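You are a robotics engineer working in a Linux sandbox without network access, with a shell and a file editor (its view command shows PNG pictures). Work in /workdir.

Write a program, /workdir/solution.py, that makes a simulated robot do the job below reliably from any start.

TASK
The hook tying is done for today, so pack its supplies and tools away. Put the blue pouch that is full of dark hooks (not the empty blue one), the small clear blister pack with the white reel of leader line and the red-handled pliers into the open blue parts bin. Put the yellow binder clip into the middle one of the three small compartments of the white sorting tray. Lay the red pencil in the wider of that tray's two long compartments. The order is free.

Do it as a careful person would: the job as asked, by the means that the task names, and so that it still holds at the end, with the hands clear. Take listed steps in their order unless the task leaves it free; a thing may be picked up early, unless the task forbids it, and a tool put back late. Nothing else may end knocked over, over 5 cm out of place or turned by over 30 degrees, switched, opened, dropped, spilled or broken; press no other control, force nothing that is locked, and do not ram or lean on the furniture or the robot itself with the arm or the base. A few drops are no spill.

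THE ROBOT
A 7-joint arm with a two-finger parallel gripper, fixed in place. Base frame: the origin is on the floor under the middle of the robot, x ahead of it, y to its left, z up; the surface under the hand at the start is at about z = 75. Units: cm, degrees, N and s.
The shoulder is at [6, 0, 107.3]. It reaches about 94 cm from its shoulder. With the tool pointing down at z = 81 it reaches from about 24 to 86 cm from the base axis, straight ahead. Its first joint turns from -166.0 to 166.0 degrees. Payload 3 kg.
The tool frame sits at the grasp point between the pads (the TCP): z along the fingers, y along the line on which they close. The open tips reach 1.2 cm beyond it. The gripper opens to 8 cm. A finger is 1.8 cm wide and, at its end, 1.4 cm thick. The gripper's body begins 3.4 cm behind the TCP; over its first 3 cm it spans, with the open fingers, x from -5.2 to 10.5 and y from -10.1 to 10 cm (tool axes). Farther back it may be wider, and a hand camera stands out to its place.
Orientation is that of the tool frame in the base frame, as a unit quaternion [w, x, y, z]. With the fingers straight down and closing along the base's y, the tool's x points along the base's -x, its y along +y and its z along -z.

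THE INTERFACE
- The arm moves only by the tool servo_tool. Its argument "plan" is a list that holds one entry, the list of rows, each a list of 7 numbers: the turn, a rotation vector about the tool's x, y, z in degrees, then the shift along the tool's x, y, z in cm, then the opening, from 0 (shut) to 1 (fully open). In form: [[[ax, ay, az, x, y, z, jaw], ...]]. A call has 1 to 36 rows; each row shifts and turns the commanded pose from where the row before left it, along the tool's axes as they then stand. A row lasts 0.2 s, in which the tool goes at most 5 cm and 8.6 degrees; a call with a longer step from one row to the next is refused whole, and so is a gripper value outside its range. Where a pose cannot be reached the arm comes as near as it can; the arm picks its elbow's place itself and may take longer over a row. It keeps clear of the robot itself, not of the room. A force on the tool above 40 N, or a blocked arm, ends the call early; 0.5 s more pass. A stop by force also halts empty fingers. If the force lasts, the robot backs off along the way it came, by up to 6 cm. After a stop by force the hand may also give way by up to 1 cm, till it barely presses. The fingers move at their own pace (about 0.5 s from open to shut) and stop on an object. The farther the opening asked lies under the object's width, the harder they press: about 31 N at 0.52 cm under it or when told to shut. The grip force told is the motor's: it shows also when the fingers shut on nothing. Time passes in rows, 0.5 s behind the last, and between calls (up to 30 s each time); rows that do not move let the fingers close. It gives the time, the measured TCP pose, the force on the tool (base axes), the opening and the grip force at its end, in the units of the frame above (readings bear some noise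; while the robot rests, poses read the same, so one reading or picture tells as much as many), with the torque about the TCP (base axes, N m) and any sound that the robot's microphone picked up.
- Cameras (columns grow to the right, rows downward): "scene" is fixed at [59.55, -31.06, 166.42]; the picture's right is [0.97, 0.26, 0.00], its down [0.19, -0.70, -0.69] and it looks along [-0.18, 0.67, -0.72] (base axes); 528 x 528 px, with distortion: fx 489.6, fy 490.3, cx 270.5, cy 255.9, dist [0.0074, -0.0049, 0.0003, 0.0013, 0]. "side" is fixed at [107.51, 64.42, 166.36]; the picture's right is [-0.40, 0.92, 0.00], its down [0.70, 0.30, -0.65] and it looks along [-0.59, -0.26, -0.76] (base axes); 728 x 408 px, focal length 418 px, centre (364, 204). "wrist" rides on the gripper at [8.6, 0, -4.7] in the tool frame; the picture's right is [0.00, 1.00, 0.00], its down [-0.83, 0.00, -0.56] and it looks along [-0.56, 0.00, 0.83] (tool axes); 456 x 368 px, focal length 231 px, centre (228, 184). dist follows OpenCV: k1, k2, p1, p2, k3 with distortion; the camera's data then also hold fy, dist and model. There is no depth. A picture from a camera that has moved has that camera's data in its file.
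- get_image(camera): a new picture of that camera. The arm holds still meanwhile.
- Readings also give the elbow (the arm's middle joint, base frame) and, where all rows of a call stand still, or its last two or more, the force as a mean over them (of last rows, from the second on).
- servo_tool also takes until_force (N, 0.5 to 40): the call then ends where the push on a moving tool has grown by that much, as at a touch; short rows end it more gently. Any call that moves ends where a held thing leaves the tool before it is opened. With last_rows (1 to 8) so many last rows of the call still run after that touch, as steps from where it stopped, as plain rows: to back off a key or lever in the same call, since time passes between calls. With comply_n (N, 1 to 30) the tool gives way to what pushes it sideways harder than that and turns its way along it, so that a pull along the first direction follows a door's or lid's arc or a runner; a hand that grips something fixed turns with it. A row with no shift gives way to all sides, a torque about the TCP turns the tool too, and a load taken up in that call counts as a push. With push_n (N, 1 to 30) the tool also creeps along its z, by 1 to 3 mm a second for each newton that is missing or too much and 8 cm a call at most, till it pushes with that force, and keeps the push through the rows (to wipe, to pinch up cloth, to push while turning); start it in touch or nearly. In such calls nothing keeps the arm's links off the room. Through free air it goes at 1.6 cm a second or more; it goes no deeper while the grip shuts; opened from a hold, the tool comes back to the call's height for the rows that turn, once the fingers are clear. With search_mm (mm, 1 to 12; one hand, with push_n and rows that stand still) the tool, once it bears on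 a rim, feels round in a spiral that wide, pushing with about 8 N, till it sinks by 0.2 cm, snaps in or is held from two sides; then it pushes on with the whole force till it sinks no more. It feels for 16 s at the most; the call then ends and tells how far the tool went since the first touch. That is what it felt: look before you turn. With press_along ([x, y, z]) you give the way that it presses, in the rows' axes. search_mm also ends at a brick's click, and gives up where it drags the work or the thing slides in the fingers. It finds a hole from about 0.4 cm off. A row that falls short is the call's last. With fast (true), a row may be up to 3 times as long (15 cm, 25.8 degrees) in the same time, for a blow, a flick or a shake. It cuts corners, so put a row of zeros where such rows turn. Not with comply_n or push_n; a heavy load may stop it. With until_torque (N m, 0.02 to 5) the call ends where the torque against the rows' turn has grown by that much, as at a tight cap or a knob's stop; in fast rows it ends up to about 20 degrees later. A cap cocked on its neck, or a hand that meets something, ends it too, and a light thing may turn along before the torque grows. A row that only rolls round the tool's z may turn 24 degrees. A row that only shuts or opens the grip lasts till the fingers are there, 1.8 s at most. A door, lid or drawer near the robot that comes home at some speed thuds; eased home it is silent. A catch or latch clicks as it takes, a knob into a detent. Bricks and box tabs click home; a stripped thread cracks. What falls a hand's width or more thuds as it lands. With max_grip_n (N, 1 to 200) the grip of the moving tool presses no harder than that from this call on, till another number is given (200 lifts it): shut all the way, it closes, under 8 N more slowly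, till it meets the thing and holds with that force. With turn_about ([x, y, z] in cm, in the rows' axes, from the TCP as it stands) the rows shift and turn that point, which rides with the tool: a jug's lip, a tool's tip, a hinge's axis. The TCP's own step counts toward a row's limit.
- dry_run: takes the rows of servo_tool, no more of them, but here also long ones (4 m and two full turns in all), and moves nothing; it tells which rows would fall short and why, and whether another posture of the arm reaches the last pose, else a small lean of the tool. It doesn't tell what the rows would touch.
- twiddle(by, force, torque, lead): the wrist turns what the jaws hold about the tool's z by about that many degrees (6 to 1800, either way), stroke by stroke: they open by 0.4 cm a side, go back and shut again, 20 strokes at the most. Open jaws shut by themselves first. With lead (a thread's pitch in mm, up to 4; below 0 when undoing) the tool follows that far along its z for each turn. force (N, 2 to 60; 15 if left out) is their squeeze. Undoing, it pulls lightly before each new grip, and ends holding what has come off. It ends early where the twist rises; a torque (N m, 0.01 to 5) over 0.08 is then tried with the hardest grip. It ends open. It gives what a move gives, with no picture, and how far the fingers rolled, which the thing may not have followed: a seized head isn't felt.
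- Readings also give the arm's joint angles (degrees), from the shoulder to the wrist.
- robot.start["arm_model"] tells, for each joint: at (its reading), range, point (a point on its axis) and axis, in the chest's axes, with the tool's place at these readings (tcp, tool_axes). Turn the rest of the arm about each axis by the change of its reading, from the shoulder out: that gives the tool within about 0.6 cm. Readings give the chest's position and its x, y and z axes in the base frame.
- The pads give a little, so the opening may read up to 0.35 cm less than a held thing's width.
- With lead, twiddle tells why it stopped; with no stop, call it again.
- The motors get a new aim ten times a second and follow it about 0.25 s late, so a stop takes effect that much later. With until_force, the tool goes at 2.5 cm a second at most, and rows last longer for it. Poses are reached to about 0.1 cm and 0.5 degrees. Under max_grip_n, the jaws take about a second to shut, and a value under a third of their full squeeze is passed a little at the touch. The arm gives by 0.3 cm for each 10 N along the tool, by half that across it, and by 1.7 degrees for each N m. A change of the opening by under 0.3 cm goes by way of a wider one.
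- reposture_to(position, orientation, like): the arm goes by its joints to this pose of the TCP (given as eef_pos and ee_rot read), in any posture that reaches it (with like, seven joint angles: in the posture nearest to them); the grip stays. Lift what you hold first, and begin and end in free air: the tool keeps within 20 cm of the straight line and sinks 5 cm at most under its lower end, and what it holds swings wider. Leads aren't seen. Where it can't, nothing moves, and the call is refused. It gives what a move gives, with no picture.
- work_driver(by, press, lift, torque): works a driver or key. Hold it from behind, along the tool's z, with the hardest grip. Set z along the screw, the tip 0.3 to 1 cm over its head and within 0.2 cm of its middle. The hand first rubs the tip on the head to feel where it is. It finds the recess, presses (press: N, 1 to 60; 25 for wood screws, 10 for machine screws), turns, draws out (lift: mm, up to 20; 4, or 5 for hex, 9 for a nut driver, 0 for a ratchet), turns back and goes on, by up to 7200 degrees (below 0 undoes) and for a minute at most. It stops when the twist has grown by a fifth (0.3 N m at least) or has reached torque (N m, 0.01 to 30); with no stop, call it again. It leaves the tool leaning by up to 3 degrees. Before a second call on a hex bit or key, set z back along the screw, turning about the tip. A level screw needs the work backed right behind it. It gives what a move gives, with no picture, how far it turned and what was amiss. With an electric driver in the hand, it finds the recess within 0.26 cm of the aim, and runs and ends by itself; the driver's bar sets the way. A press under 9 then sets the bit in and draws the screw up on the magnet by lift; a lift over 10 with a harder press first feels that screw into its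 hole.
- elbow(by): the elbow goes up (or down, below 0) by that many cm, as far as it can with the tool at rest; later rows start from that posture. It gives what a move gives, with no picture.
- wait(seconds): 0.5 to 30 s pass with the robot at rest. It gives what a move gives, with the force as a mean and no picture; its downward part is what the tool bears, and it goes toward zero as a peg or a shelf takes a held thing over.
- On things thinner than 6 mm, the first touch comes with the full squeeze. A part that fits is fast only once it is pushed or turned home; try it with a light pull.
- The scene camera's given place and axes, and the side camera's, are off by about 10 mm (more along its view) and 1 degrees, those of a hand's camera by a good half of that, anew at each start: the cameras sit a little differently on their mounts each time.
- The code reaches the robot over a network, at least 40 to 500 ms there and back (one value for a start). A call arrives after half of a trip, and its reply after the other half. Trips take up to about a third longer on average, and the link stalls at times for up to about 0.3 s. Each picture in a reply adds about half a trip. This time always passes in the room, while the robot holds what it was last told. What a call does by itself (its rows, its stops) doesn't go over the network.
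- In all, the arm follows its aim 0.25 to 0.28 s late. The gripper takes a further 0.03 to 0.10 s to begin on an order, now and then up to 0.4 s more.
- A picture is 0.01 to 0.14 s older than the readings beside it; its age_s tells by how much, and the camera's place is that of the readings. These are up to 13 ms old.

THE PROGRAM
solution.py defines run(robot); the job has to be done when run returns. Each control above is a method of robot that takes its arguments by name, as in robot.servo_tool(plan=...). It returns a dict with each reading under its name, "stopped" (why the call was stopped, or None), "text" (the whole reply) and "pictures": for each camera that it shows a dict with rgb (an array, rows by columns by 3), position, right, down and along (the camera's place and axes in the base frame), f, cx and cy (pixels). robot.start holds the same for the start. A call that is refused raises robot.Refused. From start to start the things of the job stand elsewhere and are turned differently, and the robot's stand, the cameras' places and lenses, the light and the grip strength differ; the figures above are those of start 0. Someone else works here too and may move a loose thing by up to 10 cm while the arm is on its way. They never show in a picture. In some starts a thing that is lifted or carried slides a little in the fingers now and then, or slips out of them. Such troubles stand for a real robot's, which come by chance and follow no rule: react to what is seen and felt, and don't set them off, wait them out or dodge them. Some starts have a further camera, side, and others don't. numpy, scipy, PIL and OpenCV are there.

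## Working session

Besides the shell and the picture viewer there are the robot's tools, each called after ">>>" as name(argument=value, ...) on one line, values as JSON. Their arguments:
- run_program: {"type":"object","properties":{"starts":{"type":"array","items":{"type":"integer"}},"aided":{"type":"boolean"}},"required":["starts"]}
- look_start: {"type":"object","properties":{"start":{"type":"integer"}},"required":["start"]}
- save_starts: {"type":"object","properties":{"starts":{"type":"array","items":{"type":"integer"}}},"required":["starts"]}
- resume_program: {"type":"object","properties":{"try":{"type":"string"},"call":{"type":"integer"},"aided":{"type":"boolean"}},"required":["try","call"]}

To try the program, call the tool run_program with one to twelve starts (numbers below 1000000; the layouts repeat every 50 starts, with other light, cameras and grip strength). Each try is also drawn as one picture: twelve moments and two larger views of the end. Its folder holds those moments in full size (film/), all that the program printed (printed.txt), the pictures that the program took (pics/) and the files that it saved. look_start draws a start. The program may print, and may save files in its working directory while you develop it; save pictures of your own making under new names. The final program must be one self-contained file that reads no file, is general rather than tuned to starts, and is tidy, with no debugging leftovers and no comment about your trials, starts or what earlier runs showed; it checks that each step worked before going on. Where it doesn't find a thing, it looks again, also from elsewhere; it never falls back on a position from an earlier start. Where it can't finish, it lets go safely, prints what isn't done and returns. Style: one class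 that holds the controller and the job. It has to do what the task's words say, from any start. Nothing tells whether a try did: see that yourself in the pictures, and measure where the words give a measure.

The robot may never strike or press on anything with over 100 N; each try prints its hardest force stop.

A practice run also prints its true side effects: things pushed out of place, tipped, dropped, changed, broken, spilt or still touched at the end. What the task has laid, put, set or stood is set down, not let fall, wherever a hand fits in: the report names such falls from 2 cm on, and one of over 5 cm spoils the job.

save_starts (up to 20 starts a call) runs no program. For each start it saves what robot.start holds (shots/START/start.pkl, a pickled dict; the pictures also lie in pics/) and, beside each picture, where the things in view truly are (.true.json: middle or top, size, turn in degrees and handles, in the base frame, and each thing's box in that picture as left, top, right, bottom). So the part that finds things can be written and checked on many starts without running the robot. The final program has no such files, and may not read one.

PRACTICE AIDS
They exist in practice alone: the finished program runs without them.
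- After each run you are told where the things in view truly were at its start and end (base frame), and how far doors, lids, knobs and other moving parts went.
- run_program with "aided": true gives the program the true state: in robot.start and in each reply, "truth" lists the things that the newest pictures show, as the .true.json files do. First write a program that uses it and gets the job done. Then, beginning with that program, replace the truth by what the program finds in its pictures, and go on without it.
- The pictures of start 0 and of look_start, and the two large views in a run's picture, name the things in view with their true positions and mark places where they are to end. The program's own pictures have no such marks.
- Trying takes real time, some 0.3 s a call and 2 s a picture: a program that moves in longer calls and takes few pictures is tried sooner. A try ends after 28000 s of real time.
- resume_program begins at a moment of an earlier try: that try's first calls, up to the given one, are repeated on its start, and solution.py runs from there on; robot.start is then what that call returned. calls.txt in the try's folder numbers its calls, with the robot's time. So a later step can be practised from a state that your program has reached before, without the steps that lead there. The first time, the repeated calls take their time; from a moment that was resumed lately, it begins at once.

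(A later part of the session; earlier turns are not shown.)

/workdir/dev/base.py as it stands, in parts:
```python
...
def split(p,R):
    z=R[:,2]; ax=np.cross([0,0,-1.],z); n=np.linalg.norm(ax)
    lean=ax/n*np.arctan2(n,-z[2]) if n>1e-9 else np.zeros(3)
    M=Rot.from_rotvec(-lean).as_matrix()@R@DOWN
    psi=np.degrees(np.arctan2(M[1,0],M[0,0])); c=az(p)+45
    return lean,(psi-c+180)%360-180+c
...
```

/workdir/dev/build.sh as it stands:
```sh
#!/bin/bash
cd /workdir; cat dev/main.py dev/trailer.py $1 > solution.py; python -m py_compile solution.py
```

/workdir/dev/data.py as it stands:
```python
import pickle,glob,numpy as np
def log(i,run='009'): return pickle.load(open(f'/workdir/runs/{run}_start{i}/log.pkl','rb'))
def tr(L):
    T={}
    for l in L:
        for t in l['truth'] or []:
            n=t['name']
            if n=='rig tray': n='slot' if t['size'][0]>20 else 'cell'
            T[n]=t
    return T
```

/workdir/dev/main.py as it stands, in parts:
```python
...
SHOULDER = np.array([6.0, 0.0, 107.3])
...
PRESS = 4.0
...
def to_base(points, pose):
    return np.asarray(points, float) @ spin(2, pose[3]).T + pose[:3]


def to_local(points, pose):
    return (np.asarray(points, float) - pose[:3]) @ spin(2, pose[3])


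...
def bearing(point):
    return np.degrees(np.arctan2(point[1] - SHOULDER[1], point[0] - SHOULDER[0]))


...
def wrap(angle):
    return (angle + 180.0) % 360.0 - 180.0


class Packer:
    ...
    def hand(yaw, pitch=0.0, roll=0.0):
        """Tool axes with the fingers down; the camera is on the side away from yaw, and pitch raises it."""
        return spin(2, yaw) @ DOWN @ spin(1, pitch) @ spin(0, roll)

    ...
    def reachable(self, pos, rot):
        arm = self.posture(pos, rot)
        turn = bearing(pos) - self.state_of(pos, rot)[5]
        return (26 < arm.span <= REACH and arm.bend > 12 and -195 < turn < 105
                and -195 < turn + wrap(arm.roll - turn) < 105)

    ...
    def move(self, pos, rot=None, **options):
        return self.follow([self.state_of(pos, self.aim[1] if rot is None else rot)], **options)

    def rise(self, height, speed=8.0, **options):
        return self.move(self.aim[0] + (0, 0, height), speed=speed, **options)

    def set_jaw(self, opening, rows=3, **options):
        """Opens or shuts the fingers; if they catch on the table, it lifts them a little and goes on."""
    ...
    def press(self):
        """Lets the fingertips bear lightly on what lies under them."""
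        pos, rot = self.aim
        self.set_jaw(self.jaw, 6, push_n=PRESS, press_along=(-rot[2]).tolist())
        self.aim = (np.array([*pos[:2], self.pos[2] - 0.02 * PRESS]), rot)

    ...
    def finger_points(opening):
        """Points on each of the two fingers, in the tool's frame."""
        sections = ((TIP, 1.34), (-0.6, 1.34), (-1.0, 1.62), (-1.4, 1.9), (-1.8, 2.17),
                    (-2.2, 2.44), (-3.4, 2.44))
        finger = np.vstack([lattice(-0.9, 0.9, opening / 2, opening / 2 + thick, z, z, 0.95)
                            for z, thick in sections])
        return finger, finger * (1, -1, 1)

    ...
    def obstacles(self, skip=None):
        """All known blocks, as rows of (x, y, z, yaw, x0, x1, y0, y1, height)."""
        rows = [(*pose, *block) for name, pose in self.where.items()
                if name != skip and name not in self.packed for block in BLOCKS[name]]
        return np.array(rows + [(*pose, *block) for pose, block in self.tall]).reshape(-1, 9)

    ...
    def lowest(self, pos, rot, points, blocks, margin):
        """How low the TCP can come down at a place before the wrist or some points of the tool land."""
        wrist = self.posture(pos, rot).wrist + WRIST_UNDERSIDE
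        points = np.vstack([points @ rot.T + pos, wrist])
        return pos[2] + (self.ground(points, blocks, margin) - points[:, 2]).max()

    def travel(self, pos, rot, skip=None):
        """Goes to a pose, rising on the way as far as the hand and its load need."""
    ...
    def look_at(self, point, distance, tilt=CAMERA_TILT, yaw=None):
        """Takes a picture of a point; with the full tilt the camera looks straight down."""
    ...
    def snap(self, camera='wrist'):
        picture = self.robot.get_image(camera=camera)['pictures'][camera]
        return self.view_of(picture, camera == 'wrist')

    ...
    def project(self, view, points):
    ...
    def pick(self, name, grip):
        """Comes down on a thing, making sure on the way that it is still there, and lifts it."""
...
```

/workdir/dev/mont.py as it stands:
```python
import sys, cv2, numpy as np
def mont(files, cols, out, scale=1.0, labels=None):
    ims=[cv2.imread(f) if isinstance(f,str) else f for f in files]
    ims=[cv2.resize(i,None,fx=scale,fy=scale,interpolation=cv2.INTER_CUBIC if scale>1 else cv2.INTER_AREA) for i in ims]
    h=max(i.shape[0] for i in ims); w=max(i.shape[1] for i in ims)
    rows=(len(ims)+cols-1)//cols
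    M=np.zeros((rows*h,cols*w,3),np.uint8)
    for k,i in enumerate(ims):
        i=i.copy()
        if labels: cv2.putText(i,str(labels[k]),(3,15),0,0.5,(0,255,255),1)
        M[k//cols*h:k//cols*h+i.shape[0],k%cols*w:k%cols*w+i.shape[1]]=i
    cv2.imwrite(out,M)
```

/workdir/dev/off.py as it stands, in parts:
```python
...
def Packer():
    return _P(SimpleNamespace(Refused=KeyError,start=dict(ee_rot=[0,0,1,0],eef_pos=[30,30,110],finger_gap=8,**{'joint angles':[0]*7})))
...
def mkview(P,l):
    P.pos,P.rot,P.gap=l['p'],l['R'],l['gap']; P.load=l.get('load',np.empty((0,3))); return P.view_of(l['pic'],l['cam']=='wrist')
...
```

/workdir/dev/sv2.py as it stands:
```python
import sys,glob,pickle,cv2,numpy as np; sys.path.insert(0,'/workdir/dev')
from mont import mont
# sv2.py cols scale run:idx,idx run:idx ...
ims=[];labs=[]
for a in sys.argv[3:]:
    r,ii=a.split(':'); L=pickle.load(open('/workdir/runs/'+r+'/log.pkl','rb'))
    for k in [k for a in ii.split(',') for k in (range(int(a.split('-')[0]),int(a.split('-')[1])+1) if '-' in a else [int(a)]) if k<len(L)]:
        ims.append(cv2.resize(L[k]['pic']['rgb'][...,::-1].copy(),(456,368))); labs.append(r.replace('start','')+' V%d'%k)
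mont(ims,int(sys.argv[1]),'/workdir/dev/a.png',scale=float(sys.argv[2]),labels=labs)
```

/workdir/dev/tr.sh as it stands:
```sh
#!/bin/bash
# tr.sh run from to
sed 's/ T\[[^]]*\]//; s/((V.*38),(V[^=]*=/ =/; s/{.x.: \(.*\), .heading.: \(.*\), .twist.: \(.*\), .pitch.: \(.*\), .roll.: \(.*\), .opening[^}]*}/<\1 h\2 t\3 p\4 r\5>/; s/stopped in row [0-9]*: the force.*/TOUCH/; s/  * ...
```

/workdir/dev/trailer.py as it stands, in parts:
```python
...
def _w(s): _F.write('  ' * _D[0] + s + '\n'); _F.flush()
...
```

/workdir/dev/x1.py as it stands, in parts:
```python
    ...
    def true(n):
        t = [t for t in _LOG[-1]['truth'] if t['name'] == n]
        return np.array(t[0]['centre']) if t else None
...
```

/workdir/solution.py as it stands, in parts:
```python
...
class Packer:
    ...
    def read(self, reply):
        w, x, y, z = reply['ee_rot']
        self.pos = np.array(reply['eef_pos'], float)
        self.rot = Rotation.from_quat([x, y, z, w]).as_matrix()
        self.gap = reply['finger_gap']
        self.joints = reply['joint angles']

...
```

```bash
cd /workdir; cat > dev/t13.py <<'E'
import sys,glob,pickle,numpy as np,re,cv2
sys.path.insert(0,'/workdir/dev')
from mont import mont
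ims=[];labs=[]
for d in sorted(sum([glob.glob('/workdir/runs/'+a) for a in sys.argv[1:]],[])):
    try: L=pickle.load(open(d+'/log.pkl','rb'))
    except Exception: continue
    T=open(d+'/trace.txt').read()
    m=re.findall(r"> pick\(pouch,.*?'heading': (\d+).*?'pitch': (-?\d+)",T)
    if not m: continue
    p0=[l['where']['pouch'] for l in L if 'pouch' in l['where']][3]
    pic=[l['pic'] for l in L if l['cam']=='scene'][0]
    im=cv2.imread(d+'/film.png')[600:,120:520]
    im=cv2.imread(sorted(glob.glob(d+'/film/*'))[-1])[:,120:520]
    q=np.array([pic[k] for k in('right','down','along')])@(p0[:3]+(0,0,.6)-pic['position'])
    u,v=(q[:2]/q[2]*pic['f']+(pic['cx'],pic['cy']))*400/528
    c=cv2.getRectSubPix(im,(90,80),(u,v))
    ims.append(cv2.resize(c,None,fx=2.5,fy=2.5,interpolation=cv2.INTER_CUBIC)); labs.append(d.split('/')[-1].replace('start','')+' '+'/'.join(m[0]))
mont(ims,6,'/workdir/dev/a.png',scale=1.0,labels=labs)
E
python dev/t13.py "020*" "022*"; grep -l "SQUEEZE = {'pouch': 10" runs/*/solution.py | cut -d/ -f2 | cut -d_ -f1 | uniq -c
```

```text
      6 014
      8 015
      3 016
      2 017
      4 018
      2 019
     10 020
      5 021
     10 022
```

View /workdir/dev/a.png

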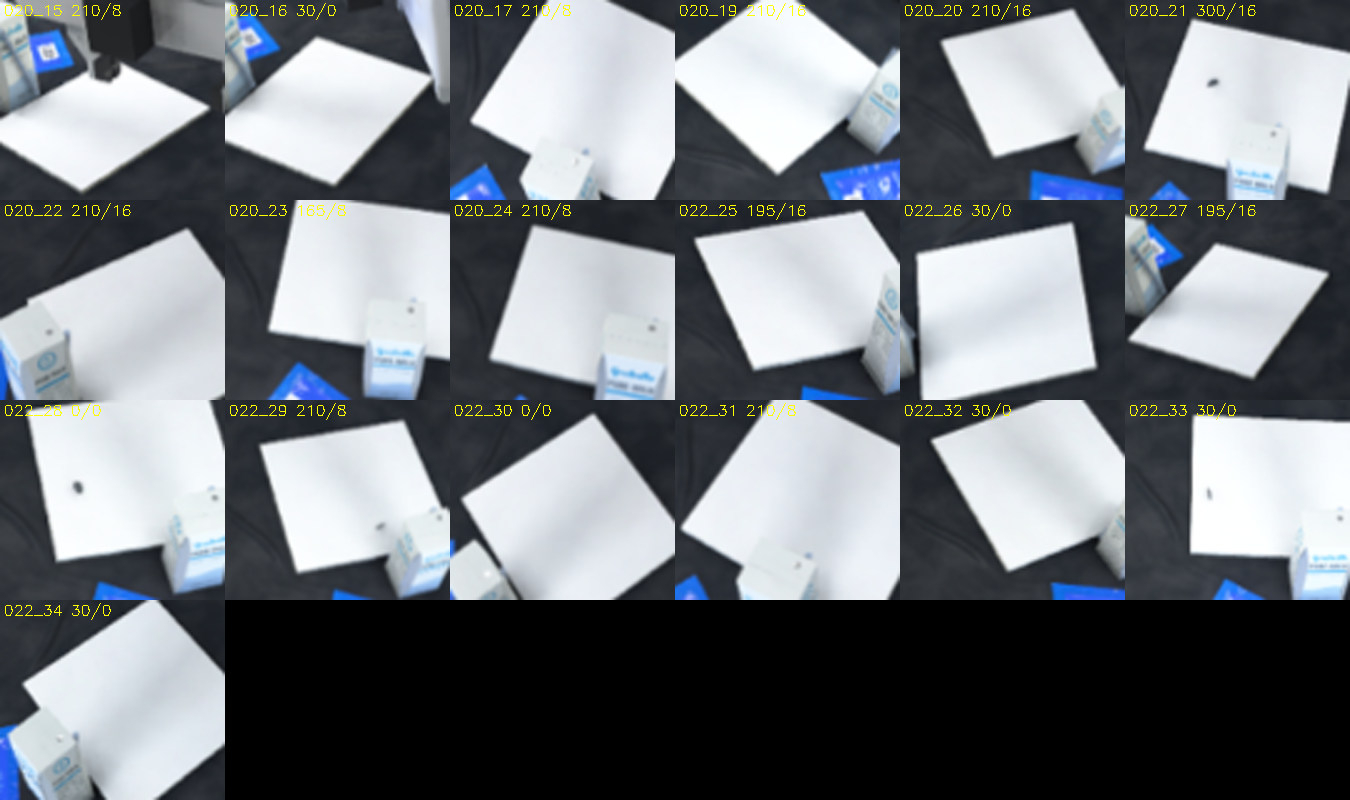

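```bash
cd /workdir; cat > dev/t14.py <<'E'
import sys,glob,pickle,numpy as np,re,cv2
sys.path.insert(0,'/workdir/dev')
from mont import mont
ims=[];labs=[]
for d in sum([sorted(glob.glob('/workdir/runs/'+a)) for a in sys.argv[1:]],[]):
    L=pickle.load(open(d+'/log.pkl','rb'))
    T=open(d+'/trace.txt').read()
    k=int(re.findall(r"match\(pouch,V(\d+)",T[:T.index('> pick(pouch')])[-1])
    for j in range(k,k+4):
        ims.append(L[j]['pic']['rgb'][...,::-1].copy()); labs.append(d.split('/')[-1]+' V%d'%j)
mont(ims,4,'/workdir/dev/a.png',scale=0.8,labels=labs)
E
python dev/t14.py 022_start33 022_start28 022_start29 020_start21
```

```text
(no output)
```

View /workdir/dev/a.png

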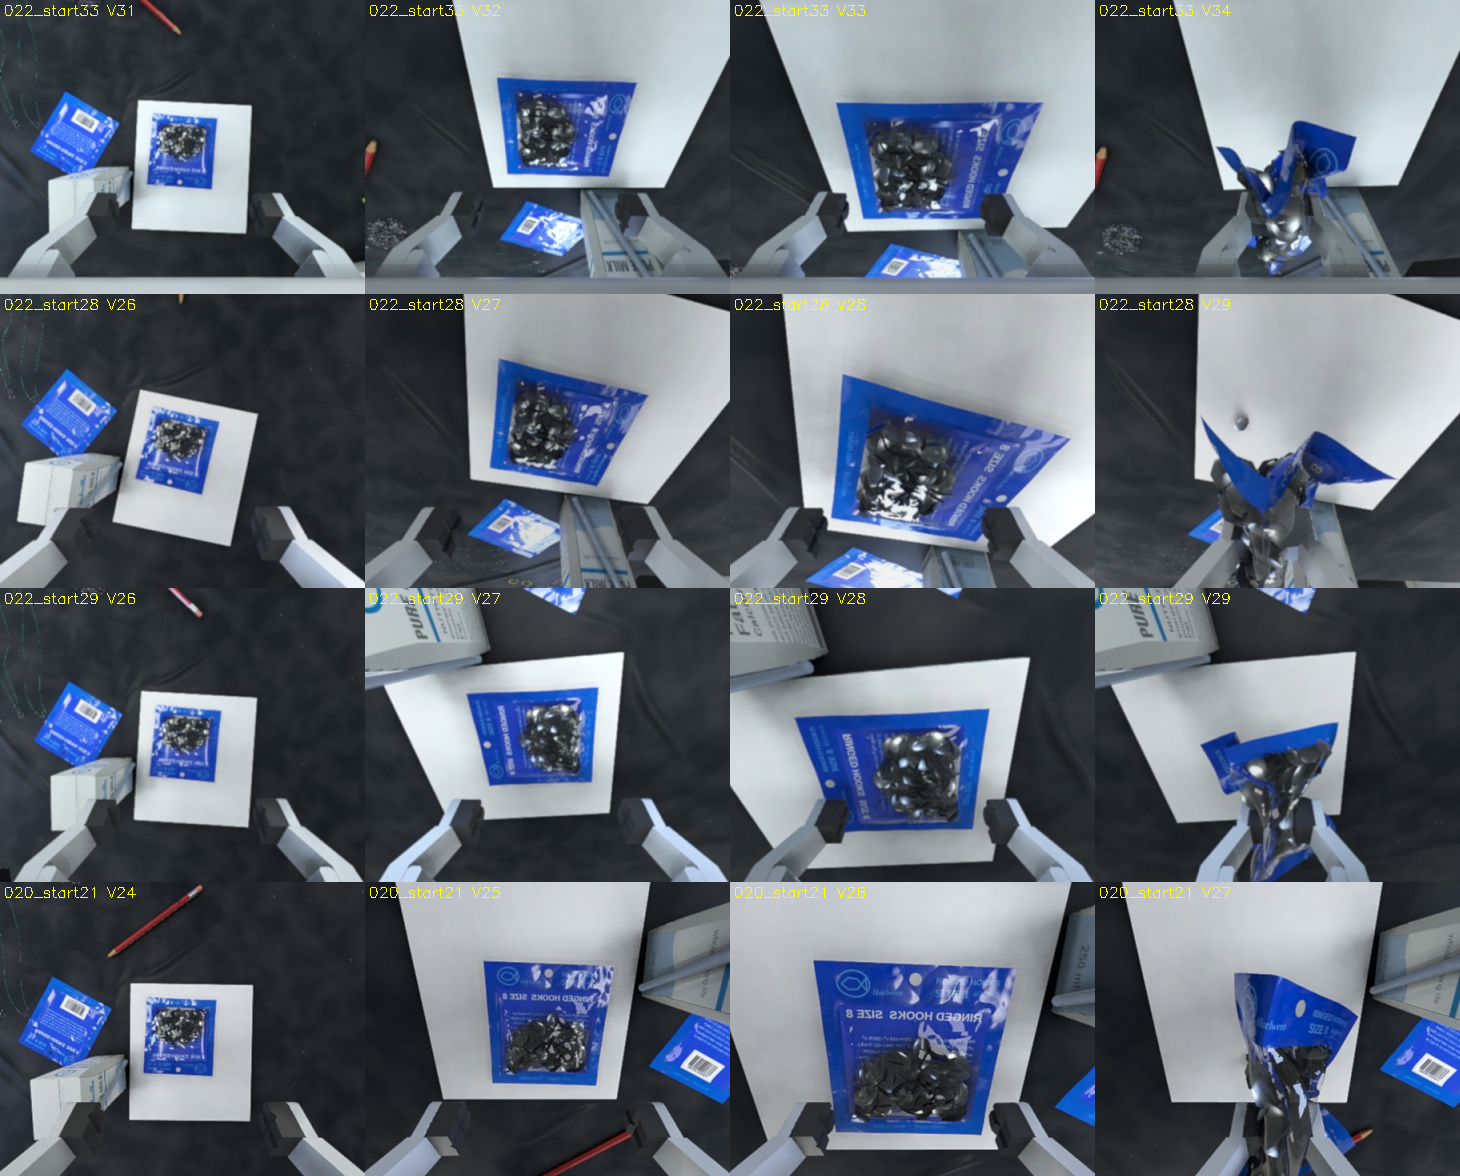

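```bash
cd /workdir; cat dev/off.py; ls shots/3 shots/3/pics; python - <<'E'
import json,glob,numpy as np
for s in range(0,35,3):
    f=glob.glob(f'/workdir/shots/{s}/**/*scene.true.json',recursive=True)
    if not f: continue
    T=json.load(open(f[0])); T=T if isinstance(T,list) else T.get('things',T)
    D={t['name']:t for t in T}
    p=D.get('hook pouch'); c=D.get('milk carton')
    if s==0: print(p,c,list(D))
    if p and c:
        C=np.array(p['corners'])[:,:2]; m=C.mean(0)
        ex=(C[1]-C[0]); ey=(C[3]-C[0]); 
        R=np.array([ex/np.linalg.norm(ex),ey/np.linalg.norm(ey)])
        print(s,np.linalg.norm(ex).round(1),np.linalg.norm(ey).round(1),(R@(np.array(p['centre'][:2])-m)).round(1),'carton',(R@(np.array(c['centre'][:2])-m)).round(1),p.get('top_z'))
E
```

```text
import sys; sys.path.insert(0,'/workdir/dev')
import numpy as np, pickle
from data import *
np.set_printoptions(precision=2,suppress=True,linewidth=170)
exec(open('/workdir/dev/main.py').read())
_P=Packer
def Packer():
    return _P(SimpleNamespace(Refused=KeyError,start=dict(ee_rot=[0,0,1,0],eef_pos=[30,30,110],finger_gap=8,**{'joint angles':[0]*7})))
NAMES={'pliers':'pliers','pack':'leader line pack','pouch':'hook pouch','clip':'binder clip','pencil':'pencil','bin':'blue bin','tray':'sorting tray'}
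def tpose(T,n):
    if n=='tray' and 'sorting tray' not in T:
        t=T['slot']; return np.r_[to_base([0,-2.05,0],np.r_[t['top'][:2],75,t['yaw']]),t['yaw']]
    t=T.get(NAMES[n]) or T.get({'bin':'parts bin','clip':'clip jaw'}[n]); c=t.get('centre',t.get('top')); yaw=t.get('yaw')
    if yaw is None:
        k=np.array(t['corners']); d=k[1]-k[0]; yaw=np.degrees(np.arctan2(d[1],d[0]))
    off={'pliers':(0,.85,0),'clip':(-1,0,0),'pouch':(0,1.2,0)}.get(n,(0,0,0))
    return np.r_[to_base(off,np.r_[c[:2],75,yaw]),yaw]
def mkview(P,l):
    P.pos,P.rot,P.gap=l['p'],l['R'],l['gap']; P.load=l.get('load',np.empty((0,3))); return P.view_of(l['pic'],l['cam']=='wrist')
def err(n,pose,tp):
    per=180 if n in('pencil','pack') else 360
    return np.r_[to_local(pose[:3],tp),(pose[3]-tp[3]+per/2)%per-per/2]
shots/3:
pics
start.pkl

shots/3/pics:
000_scene.json
000_scene.png
000_scene.true.json
000_side.json
000_side.png
000_side.true.json
000_wrist.json
000_wrist.png
000_wrist.true.json
{'name': 'hook pouch', 'centre': [57.5, 60.3, 76.0], 'corners': [[58.6, 68.0, 76.1], [50.0, 62.2, 76.1], [56.4, 52.8, 76.1], [64.9, 58.6, 76.1]], 'top_z': 76.5, 'box': [329, 238, 384, 277]} None ['hook pouch', 'blue bin', 'leader line pack', 'binder clip', 'rig tray', 'pliers', 'pencil', 'sorting tray']
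```

```bash
cd /workdir/dev; cat > t15.py <<'E'
from off import *
import glob,cv2
from mont import mont
ims=[]
for d in sorted(glob.glob('../runs/02[02]_*')):
    L=pickle.load(open(d+'/log.pkl','rb'))
    A=[t for l in L[:16] for t in (l['truth'] or [])]
    p=[t for t in A if t['name']=='hook pouch'][-1]; c=[t for t in A if t['name']=='milk carton'][0]
    C=np.array(p['corners'])[:,:2]; m=C.mean(0); ex=C[1]-C[0]; ey=C[3]-C[0]
    yaw=np.degrees(np.arctan2(ex[1],ex[0])); pose=np.r_[m,75,yaw]
    l=[l for l in L if 'pouch' in l['where']]; w=l[3]['where']['pouch']
    print(d[-11:],np.linalg.norm(ex).round(1),np.linalg.norm(ey).round(1),'lump',to_local(w[:3],pose),'carton',to_local(c['centre'],pose),round(wrap(c['yaw']-yaw)),'yaw-bearing',round(wrap(yaw-bearing(pose))),'r',np.hypot(*(m-SHOULDER[:2])).round(), c.get('size'))
    T=open(d+'/trace.txt').read()
    import re
    k=int(re.findall(r"match\(pouch,V(\d+)",T)[0]); P=Packer(); P.mount=L[k]['mount']; v=mkview(P,L[k])
    u,w_=np.meshgrid(np.arange(-12,12,.1),np.arange(12,-12,-.1))
    px=P.project(v,to_base(np.dstack([u,w_,np.full(u.shape,1.0)]),pose)).astype(np.float32)
    ims.append(cv2.remap(L[k]['pic']['rgb'][...,::-1].copy(),px[...,0],px[...,1],1))
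mont(ims[:12],6,'a.png',scale=1.0,labels=['']*12)
E
python t15.py
```

```text
020_start15 10.4 11.3 lump [0.15 1.36 0.  ] carton [-10.07  -6.12   6.2 ] -174 yaw-bearing 168 r 74.0 [5.2, 5.7, 12.4]
020_start16 10.3 11.4 lump [-0.07  1.14  0.  ] carton [-10.08  -5.95   6.2 ] -174 yaw-bearing 168 r 69.0 [5.2, 5.7, 12.4]
020_start17 10.3 11.4 lump [0.07 1.33 0.  ] carton [-10.13  -6.01   6.2 ] -174 yaw-bearing 161 r 80.0 [5.2, 5.7, 12.4]
020_start18 10.4 11.3 lump [0.12 1.16 0.  ] carton [-10.01  -6.03   6.2 ] -174 yaw-bearing 164 r 79.0 [5.2, 5.7, 12.4]
020_start19 10.4 11.3 lump [ 0.03  1.3  -0.  ] carton [-10.07  -6.12   6.2 ] -174 yaw-bearing 168 r 74.0 [5.2, 5.7, 12.4]
020_start20 10.4 11.4 lump [ 0.12  1.29 -0.  ] carton [-10.13  -5.93   6.2 ] -174 yaw-bearing 161 r 80.0 [5.2, 5.7, 12.4]
020_start21 10.3 11.4 lump [0.02 1.38 0.  ] carton [-10.08  -5.95   6.2 ] -174 yaw-bearing 164 r 74.0 [5.2, 5.7, 12.4]
020_start22 10.3 11.4 lump [0.05 1.3  0.  ] carton [-10.08  -5.95   6.2 ] -174 yaw-bearing 164 r 74.0 [5.2, 5.7, 12.4]
020_start23 10.4 11.3 lump [-0.05  1.27  0.  ] carton [-10.09  -6.11   6.2 ] -174 yaw-bearing 163 r 73.0 [5.2, 5.7, 12.4]
020_start24 10.4 11.3 lump [0.1  1.37 0.  ] carton [-10.01  -6.03   6.2 ] -174 yaw-bearing 164 r 79.0 [5.2, 5.7, 12.4]
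022_start25 10.4 11.3 lump [-0.08  1.3  -0.  ] carton [-10.09  -5.98   6.2 ] -174 yaw-bearing 160 r 75.0 [5.2, 5.7, 12.4]
022_start26 10.4 11.3 lump [-0.04  1.26 -0.  ] carton [-10.07  -6.12   6.2 ] -174 yaw-bearing 168 r 74.0 [5.2, 5.7, 12.4]
022_start27 10.4 11.3 lump [-0.06  1.24  0.  ] carton [-10.01  -6.03   6.2 ] -174 yaw-bearing 164 r 79.0 [5.2, 5.7, 12.4]
022_start28 10.4 11.3 lump [ 0.03  1.42 -0.  ] carton [-10.09  -6.11   6.2 ] -174 yaw-bearing 171 r 77.0 [5.2, 5.7, 12.4]
022_start29 10.3 11.4 lump [ 0.04  1.27 -0.  ] carton [-10.08  -5.95   6.2 ] -174 yaw-bearing 164 r 74.0 [5.2, 5.7, 12.4]
022_start30 10.4 11.4 lump [-0.26  1.27 -0.  ] carton [-10.15  -5.99   6.2 ] -174 yaw-bearing 164 r 73.0 [5.2, 5.7, 12.4]
022_start31 10.3 11.4 lump [-0.06  1.21  0.  ] carton [-10.13  -6.01   6.2 ] -174 yaw-bearing 161 r 80.0 [5.2, 5.7, 12.4]
022_start32 10.3 11.4 lump [ 0.08  1.23 -0.  ] carton [-10.08  -5.95   6.2 ] -174 yaw-bearing 164 r 74.0 [5.2, 5.7, 12.4]
022_start33 10.4 11.4 lump [-0.09  1.3   0.  ] carton [-10.07  -5.99   6.2 ] -174 yaw-bearing 164 r 74.0 [5.2, 5.7, 12.4]
022_start34 10.4 11.3 lump [0.1  1.24 0.  ] carton [-10.01  -6.03   6.2 ] -174 yaw-bearing 160 r 70.0 [5.2, 5.7, 12.4]
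```

View /workdir/dev/a.png

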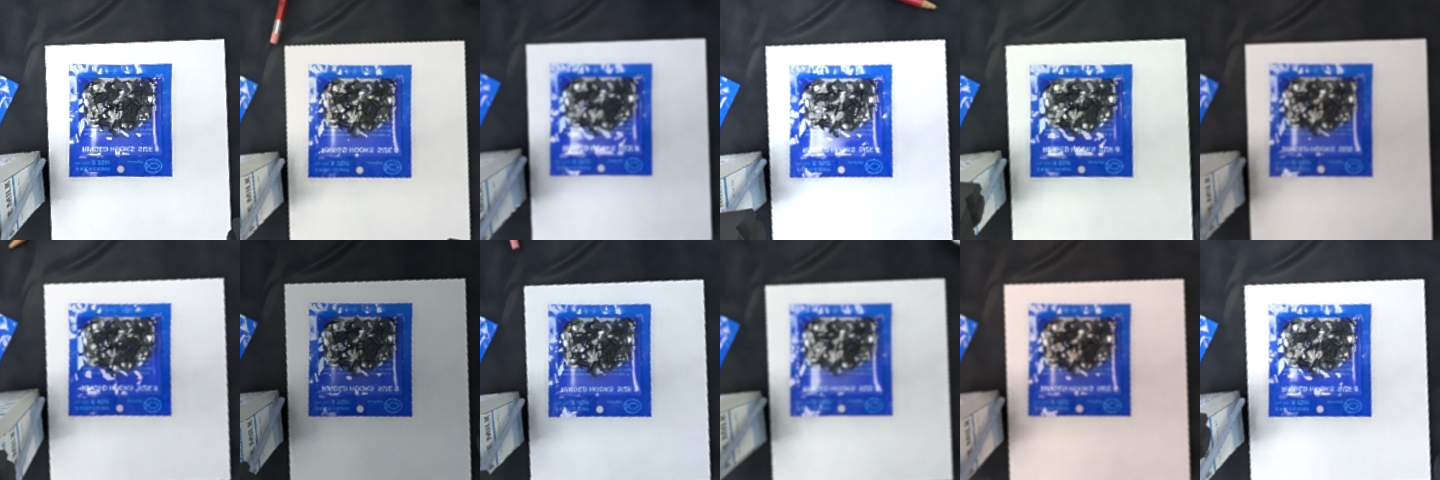

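```bash
cd /workdir; cat > dev/x6.py <<'E'
def truth_of(P):
    P.snap('scene'); T={t['name']:t for t in P.robot.last['truth']}
    return T
def pouch_pose(t):
    C=np.array(t['corners'])[:,:2]; ex=C[1]-C[0]+C[2]-C[3]
    return np.r_[C.mean(0),75.6,np.degrees(np.arctan2(ex[1],ex[0]))]
VARIANTS=[((2.0,-3.6),0,5.0,4,200),((2.0,-3.6),0,5.0,8,200),((3.0,-3.6),0,6.0,4,200),((2.5,-4.2),90,4.5,4,200),((2.0,-3.6),-30,4.0,6,20)]
def MAIN(P):
    global PRESS
    T=truth_of(P); c=T['milk carton']; pose=pouch_pose(T['hook pouch'])
    P.tall=[(np.r_[c['centre'][:2],75,c['yaw']],(-3.4,3.4,-3.4,3.4,12.6))]
    for spot,head,opening,push,squeeze in VARIANTS:
        P.jaw=8.0
        P.look_at(np.r_[pose[:2],75],29); t=[t for t in P.robot.last['truth'] if t['name']=='hook pouch'][0]; pose=pouch_pose(t)
        _w('pouch %s %s'%(pose,t))
        opts=[]
        for h,pitch in itertools.product((head,head+180,head-15,head+165,head-30,head+150),(0,8,16)):
            rot=P.hand(pose[3]+h+90,pitch); pos=to_base((*spot,0),pose)-0.75*rot[:,2]
            pos[2]=pose[2]-(np.vstack(P.finger_points(opening))@rot[2]).min()
            pts=np.vstack([P.body,*P.finger_points(opening)])
            if P.reachable(pos,rot) and P.reachable(pos+(0,0,9),rot) and P.lowest(pos,rot,pts,P.obstacles(),1.0)<pos[2]+.3: opts.append((abs(wrap(2*(h-head)))/10+pitch/4,h,pitch,pos,rot))
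        if not opts: _w('none'); continue
        _,h,pitch,pos,rot=min(opts,key=lambda o:o[0]); _w('VARIANT %s %s'%((spot,head,opening,push,squeeze),(h,pitch)))
        try:
            P.jaw=opening; P.travel(pos+(0,0,9),rot); P.move(pos+(0,0,1.5),speed=10.)
            P.move(pos,speed=1.,until_force=3); PRESS=push; P.press(); P.snap()
            P.set_jaw(0.0,max_grip_n=squeeze); P.snap()
            P.rise(2.5,speed=4.); P.snap()
            P.rise(-2.2,speed=4.,until_force=3); P.set_jaw(opening); P.rise(6.)
        except RuntimeError as e:
            _w(str(e)); P.set_jaw(opening); P.rise(6.)
E
dev/build.sh dev/x6.py
```

```text
(no output)
```

>>> run_program(starts=[33,29], aided=true)

```text
start 33: the program ran to its end; ended at 0 s after 1 calls; force stops 0; side effects: none; picture: runs/023_start33/film.png
truly, at the start (base frame, cm): hook pouch middle [54.0, 56.8, 76.0]; blue bin top [79.8, 14.0, 75.4], turned -152.0 degrees; leader line pack middle [42.8, 43.9, 76.0], turned 20.0 degrees; binder clip middle [23.9, 42.9, 75.4], turned -109.0 degrees; rig tray top [16.3, 54.6, 75.4], turned 48.0 degrees; pliers middle [34.8, 30.0, 75.8], turned -19.0 degrees; pencil middle [74.7, 41.6, 75.4], turned 176.0 degrees; rig tray top [11.8, 58.6, 75.4], turned 48.0 degrees; clip jaw middle [24.3, 43.9, 75.9], turned to -0.0 degrees (shut 0.0, open 24.0)
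truly, at the end (base frame, cm): hook pouch middle [54.0, 56.8, 76.0]; blue bin top [79.8, 14.0, 75.4], turned -152.0 degrees; leader line pack middle [42.8, 43.9, 76.0], turned 20.0 degrees; binder clip middle [23.9, 42.9, 75.4], turned -109.0 degrees; rig tray top [16.3, 54.6, 75.4], turned 48.0 degrees; pliers middle [34.8, 30.0, 75.8], turned -19.0 degrees; pencil middle [74.7, 41.6, 75.4], turned 176.0 degrees; rig tray top [11.8, 58.6, 75.4], turned 48.0 degrees; clip jaw middle [24.3, 43.9, 75.9], turned to -0.0 degrees (shut 0.0, open 24.0)
truly, parts that move: clip jaw turns from 0 (shut) to 24 (open) degrees: -0 at the start, -0 to -0 on the way, -0 at the end
Traceback (most recent call last):
  File "solution.py", line 1110, in run
    try: MAIN(P)
         ~~~~^^^
  File "solution.py", line 1126, in MAIN
    T=truth_of(P); c=T['milk carton']; pose=pouch_pose(T['hook pouch'])
                     ~^^^^^^^^^^^^^^^
KeyError: 'milk carton'

start 29: the program ran to its end; ended at 0 s after 1 calls; force stops 0; side effects: none; picture: runs/023_start29/film.png
truly, at the start (base frame, cm): hook pouch middle [54.0, 56.7, 76.0]; blue bin top [71.0, 8.8, 75.4], turned 139.0 degrees; leader line pack middle [23.4, 57.5, 76.0], turned -140.0 degrees; binder clip middle [25.2, 43.4, 75.4], turned 138.0 degrees; rig tray top [-1.6, 66.6, 75.4], turned -48.0 degrees; pliers middle [45.3, 31.4, 75.8], turned 132.0 degrees; pencil middle [73.4, 39.0, 75.4], turned -4.0 degrees; rig tray top [2.9, 70.6, 75.4], turned -48.0 degrees; sorting tray middle [1.3, 69.2, 76.7], turned -48.0 degrees
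truly, at the end (base frame, cm): hook pouch middle [54.0, 56.7, 76.0]; blue bin top [71.0, 8.8, 75.4], turned 139.0 degrees; leader line pack middle [23.4, 57.5, 76.0], turned -140.0 degrees; binder clip middle [25.2, 43.4, 75.4], turned 138.0 degrees; rig tray top [-1.6, 66.6, 75.4], turned -48.0 degrees; pliers middle [45.3, 31.4, 75.8], turned 132.0 degrees; pencil middle [73.4, 39.0, 75.4], turned -4.0 degrees; rig tray top [2.9, 70.6, 75.4], turned -48.0 degrees; sorting tray middle [1.3, 69.2, 76.7], turned -48.0 degrees
Traceback (most recent call last):
  File "solution.py", line 1110, in run
    try: MAIN(P)
         ~~~~^^^
  File "solution.py", line 1126, in MAIN
    T=truth_of(P); c=T['milk carton']; pose=pouch_pose(T['hook pouch'])
                     ~^^^^^^^^^^^^^^^
KeyError: 'milk carton'
```

```bash
cd /workdir; sed -i "s/ c=T\['milk carton'\];//; s/P.tall=.*/P.tall=[(np.r_[to_base((-10.1,-6,0),pose)[:2],75,pose[3]+6],(-3.4,3.4,-3.4,3.4,12.6))]/" dev/x6.py; dev/build.sh dev/x6.py
```

```text
(no output)
```

>>> run_program(starts=[33,29], aided=true)

```text
start 33: the program ran to its end; ended at 111 s after 71 calls; force stops 0; side effects: none; picture: runs/024_start33/film.png
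truly, at the start (base frame, cm): hook pouch middle [54.0, 56.8, 76.0]; blue bin top [79.8, 14.0, 75.4], turned -152.0 degrees; leader line pack middle [42.8, 43.9, 76.0], turned 20.0 degrees; binder clip middle [23.9, 42.9, 75.4], turned -109.0 degrees; rig tray top [16.3, 54.6, 75.4], turned 48.0 degrees; pliers middle [34.8, 30.0, 75.8], turned -19.0 degrees; pencil middle [74.7, 41.6, 75.4], turned 176.0 degrees; rig tray top [11.8, 58.6, 75.4], turned 48.0 degrees; clip jaw middle [24.3, 43.9, 75.9], turned to -0.0 degrees (shut 0.0, open 24.0)
truly, at the end (base frame, cm): hook pouch middle [41.6, 57.7, 75.9]; blue bin top [79.8, 14.0, 75.4], turned -152.0 degrees; leader line pack middle [42.8, 43.9, 76.0], turned 20.0 degrees; rig tray top [16.3, 54.6, 75.4], turned 48.0 degrees; pliers middle [34.8, 30.0, 75.8], turned -19.0 degrees; pencil middle [74.7, 41.6, 75.4], turned 176.0 degrees; rig tray top [11.8, 58.6, 75.4], turned 48.0 degrees; foam board middle [54.3, 54.3, 75.5], turned -37.0 degrees; magnifying glass middle [33.2, 75.7, 75.9], turned 35.0 degrees; milk carton middle [58.9, 67.5, 81.2], turned 40.0 degrees; clip jaw middle [24.3, 43.9, 75.9], turned to -0.0 degrees (shut 0.0, open 24.0); sorting tray middle [13.4, 57.1, 76.7], turned 48.0 degrees; empty pouch middle [68.8, 66.2, 75.2]; spool of braid middle [23.3, 87.0, 76.1], turned -53.0 degrees
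truly, parts that move: clip jaw turns from 0 (shut) to 24 (open) degrees: -0 at the start, -0 to -0 on the way, -0 at the end

start 29: the program ran to its end; ended at 84 s after 47 calls; force stops 0; side effects: none; picture: runs/024_start29/film.png
truly, at the start (base frame, cm): hook pouch middle [54.0, 56.7, 76.0]; blue bin top [71.0, 8.8, 75.4], turned 139.0 degrees; leader line pack middle [23.4, 57.5, 76.0], turned -140.0 degrees; binder clip middle [25.2, 43.4, 75.4], turned 138.0 degrees; rig tray top [-1.6, 66.6, 75.4], turned -48.0 degrees; pliers middle [45.3, 31.4, 75.8], turned 132.0 degrees; pencil middle [73.4, 39.0, 75.4], turned -4.0 degrees; rig tray top [2.9, 70.6, 75.4], turned -48.0 degrees; sorting tray middle [1.3, 69.2, 76.7], turned -48.0 degrees
truly, at the end (base frame, cm): hook pouch middle [50.9, 57.4, 76.1]; blue bin top [71.0, 8.8, 75.4], turned 139.0 degrees; leader line pack middle [23.4, 57.5, 76.0], turned -140.0 degrees; binder clip middle [25.2, 43.4, 75.4], turned 138.0 degrees; rig tray top [-1.6, 66.6, 75.4], turned -48.0 degrees; pliers middle [45.3, 31.4, 75.8], turned 132.0 degrees; pencil middle [73.4, 39.0, 75.4], turned -4.0 degrees; rig tray top [2.9, 70.6, 75.4], turned -48.0 degrees; milk carton middle [58.9, 67.5, 81.2], turned 40.0 degrees; foam board middle [51.1, 57.8, 75.3], turned -54.0 degrees; empty pouch middle [68.8, 66.2, 75.2]; magnifying glass middle [33.2, 75.7, 75.9], turned 35.0 degrees; hook rig middle [86.2, 55.9, 75.0]; clip jaw middle [26.0, 42.7, 75.9], turned to -0.0 degrees (shut 0.0, open 24.0); hook rig middle [86.8, 58.1, 75.0]; rubber band middle [82.6, 76.9, 75.1]
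truly, parts that move: clip jaw turns from 0 (shut) to 24 (open) degrees: -0 at the start, -0 to -0 on the way, -0 at the end
```

```bash
cd /workdir; W=130 dev/tr.sh 024_start33 | sed 's/q\[.*\]//' ; python dev/sv2.py 4 0.75 024_start33:1-20
```

```text
#2 t3 p[57.91, 54.67, 95.36] g8.01 F[-0.6, 0.0, 1.0]  
pouch [ 53.9 56.9 75.6 -146. ] {'name': 'hook pouch', 'centre': [54.0, 56.8, 76.0], 'corners': [[55.0, 64.5, 76.1], [46.4, 58.7, 7
VARIANT ((2.0, -3.6), 0, 5.0, 4, 200) (150, 0)
#4 t8 p[50.26, 58.66, 85.86] g4.97 F[-0.4, -0.2, 0.9]  
#5 t10 p[50.23, 58.67, 78.27] g4.97 F[-0.3, 0.4, -0.5]  
#6 t13 p[50.25, 58.77, 77.27] g4.97 F[0.1, 0.3, 1.2]  TOUCH
#7 t14 p[50.22, 58.77, 77.16] g4.97 F[-0.4, -0.2, 3.8]  
#9 t16 p[50.29, 58.8, 77.14] g0.00 F[1.1, 0.7, 3.4]  
#11 t19 p[50.23, 58.72, 79.35] g0.00 F[0.0, 0.6, -0.3]  
#13 t20 p[50.25, 58.76, 77.27] g0.00 F[-0.6, -0.3, 0.1]  
#14 t22 p[50.31, 58.68, 77.46] g5.00 F[-0.1, -1.0, 4.6]  
#15 t24 p[50.23, 58.68, 83.22] g4.99 F[0.1, 0.6, -0.3]  
#16 t27 p[50.79, 60.09, 95.13] g7.98 F[-0.2, -0.6, 0.3]  
pouch [ 45.05 56.85 75.6 -146.78] {'name': 'hook pouch', 'centre': [44.9, 57.4, 76.9], 'corners': [[46.9, 64.5, 76.5], [39.5, 57.7
VARIANT ((2.0, -3.6), 0, 5.0, 8, 200) (180, 0)
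#18 t29 p[41.41, 58.72, 85.75] g4.99 F[-0.9, 0.1, -0.7]  
#19 t31 p[41.41, 58.74, 78.25] g4.99 F[0.9, 0.4, 1.2]  
#20 t33 p[41.44, 58.76, 77.93] g4.99 F[-0.3, 0.3, 3.4]  TOUCH
#21 t35 p[41.48, 58.79, 77.66] g4.99 F[-0.2, 0.5, 7.5]  
#23 t40 p[41.45, 58.75, 77.31] g0.36 F[-1.1, 1.5, 3.0]  
#25 t42 p[41.53, 58.68, 79.76] g0.38 F[-0.1, -0.1, -0.1]  
#27 t44 p[41.46, 58.85, 77.56] g0.40 F[0.2, 0.6, 1.2]  
#28 t46 p[41.46, 58.84, 77.58] g5.02 F[0.2, -0.5, 0.0]  
#29 t47 p[41.45, 58.73, 83.5] g5.02 F[0.1, -0.2, 0.7]  
#30 t50 p[42.65, 60.61, 95.04] g7.99 F[0.5, 0.0, -0.1]  
pouch [ 43.72 57.52 75.6 -158.63] {'name': 'hook pouch', 'centre': [43.7, 57.4, 76.6], 'corners': [[45.7, 64.3, 76.9], [39.9, 59.8
VARIANT ((3.0, -3.6), 0, 6.0, 4, 200) (180, 0)
#32 t52 p[39.74, 59.81, 85.71] g6.02 F[-0.5, 0.5, 1.0]  
#33 t54 p[39.71, 59.77, 78.01] g6.02 F[-0.3, 0.7, 0.3]  
#34 t56 p[39.68, 59.79, 77.17] g6.02 F[0.2, -0.2, -0.1]  TOUCH
#35 t58 p[39.7, 59.86, 77.09] g6.02 F[-1.0, -0.1, 4.6]  
#37 t60 p[39.72, 59.76, 76.85] g0.42 F[-0.9, 0.2, 2.4]  
#39 t62 p[39.73, 59.78, 79.26] g0.38 F[-0.7, -0.5, -1.0]  
#41 t64 p[39.63, 59.79, 77.17] g0.30 F[-0.3, 0.8, 2.5]  
#42 t65 p[39.7, 59.77, 77.18] g6.00 F[0.4, -0.5, 0.8]  
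#43 t67 p[39.74, 59.8, 83.17] g6.00 F[0.6, -0.4, 1.0]  
#44 t70 p[41.4, 61.37, 95.21] g7.98 F[0.0, -0.1, -0.6]  
pouch [ 43.25 57.35 75.6 -150.02] {'name': 'hook pouch', 'centre': [43.1, 57.5, 76.5], 'corners': [[44.7, 64.7, 75.8], [39.0, 59.0
VARIANT ((2.5, -4.2), 90, 4.5, 4, 200) (90, 0)
#46 t74 p[39.04, 59.75, 85.68] g4.52 F[0.3, -0.4, 0.4]  
#47 t76 p[39.1, 59.68, 78.15] g4.52 F[0.2, -0.4, 0.4]  
#48 t78 p[39.02, 59.7, 77.12] g4.48 F[-0.4, 1.0, 1.1]  TOUCH
#49 t80 p[38.99, 59.74, 76.85] g4.48 F[-0.2, 0.6, 2.0]  
#51 t82 p[39.0, 59.69, 76.76] g0.00 F[-0.3, -0.8, -0.1]  
#53 t84 p[38.98, 59.72, 79.28] g0.00 F[0.1, -0.7, -0.2]  
#55 t86 p[39.02, 59.75, 77.03] g0.00 F[-0.3, 0.1, 0.1]  
#56 t87 p[39.03, 59.75, 77.04] g4.51 F[0.4, -0.3, 1.1]  
#57 t89 p[39.01, 59.63, 83.07] g4.51 F[0.0, 0.5, -0.3]  
#58 t92 p[47.72, 57.28, 95.38] g7.99 F[0.0, 0.8, -0.6]  
pouch [ 43.4 56.9 75.6 -157.2] {'name': 'hook pouch', 'centre': [43.4, 57.4, 76.1], 'corners': [[46.2, 64.1, 76.3], [38.8, 58.7, 7
VARIANT ((2.0, -3.6), -30, 4.0, 6, 20) (150, 0)
#60 t96 p[40.11, 59.38, 85.82] g3.98 F[-0.4, 0.4, 0.3]  
#61 t97 p[40.26, 59.36, 78.13] g3.98 F[-0.6, -0.1, -0.4]  
#62 t100 p[40.25, 59.39, 77.4] g3.97 F[-1.2, 0.5, 1.9]  TOUCH
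#63 t102 p[40.2, 59.4, 77.34] g3.97 F[-0.3, -1.0, 6.0]  
#65 t104 p[40.16, 59.38, 77.11] g0.15 F[-0.5, 0.1, 2.8]  
#67 t106 p[40.1, 59.37, 79.47] g0.17 F[0.5, 0.1, 0.3]  
#69 t108 p[40.1, 59.33, 77.38] g0.14 F[0.7, 0.8, 1.9]  
#70 t110 p[40.09, 59.34, 77.39] g4.02 F[-0.7, 0.6, -0.8]  
#71 t111 p[40.11, 59.29, 83.36] g4.02 F[-0.9, -0.1, 0.6]  
mount [0. 0. 0. 0. 0. 0.] cpu 3
```

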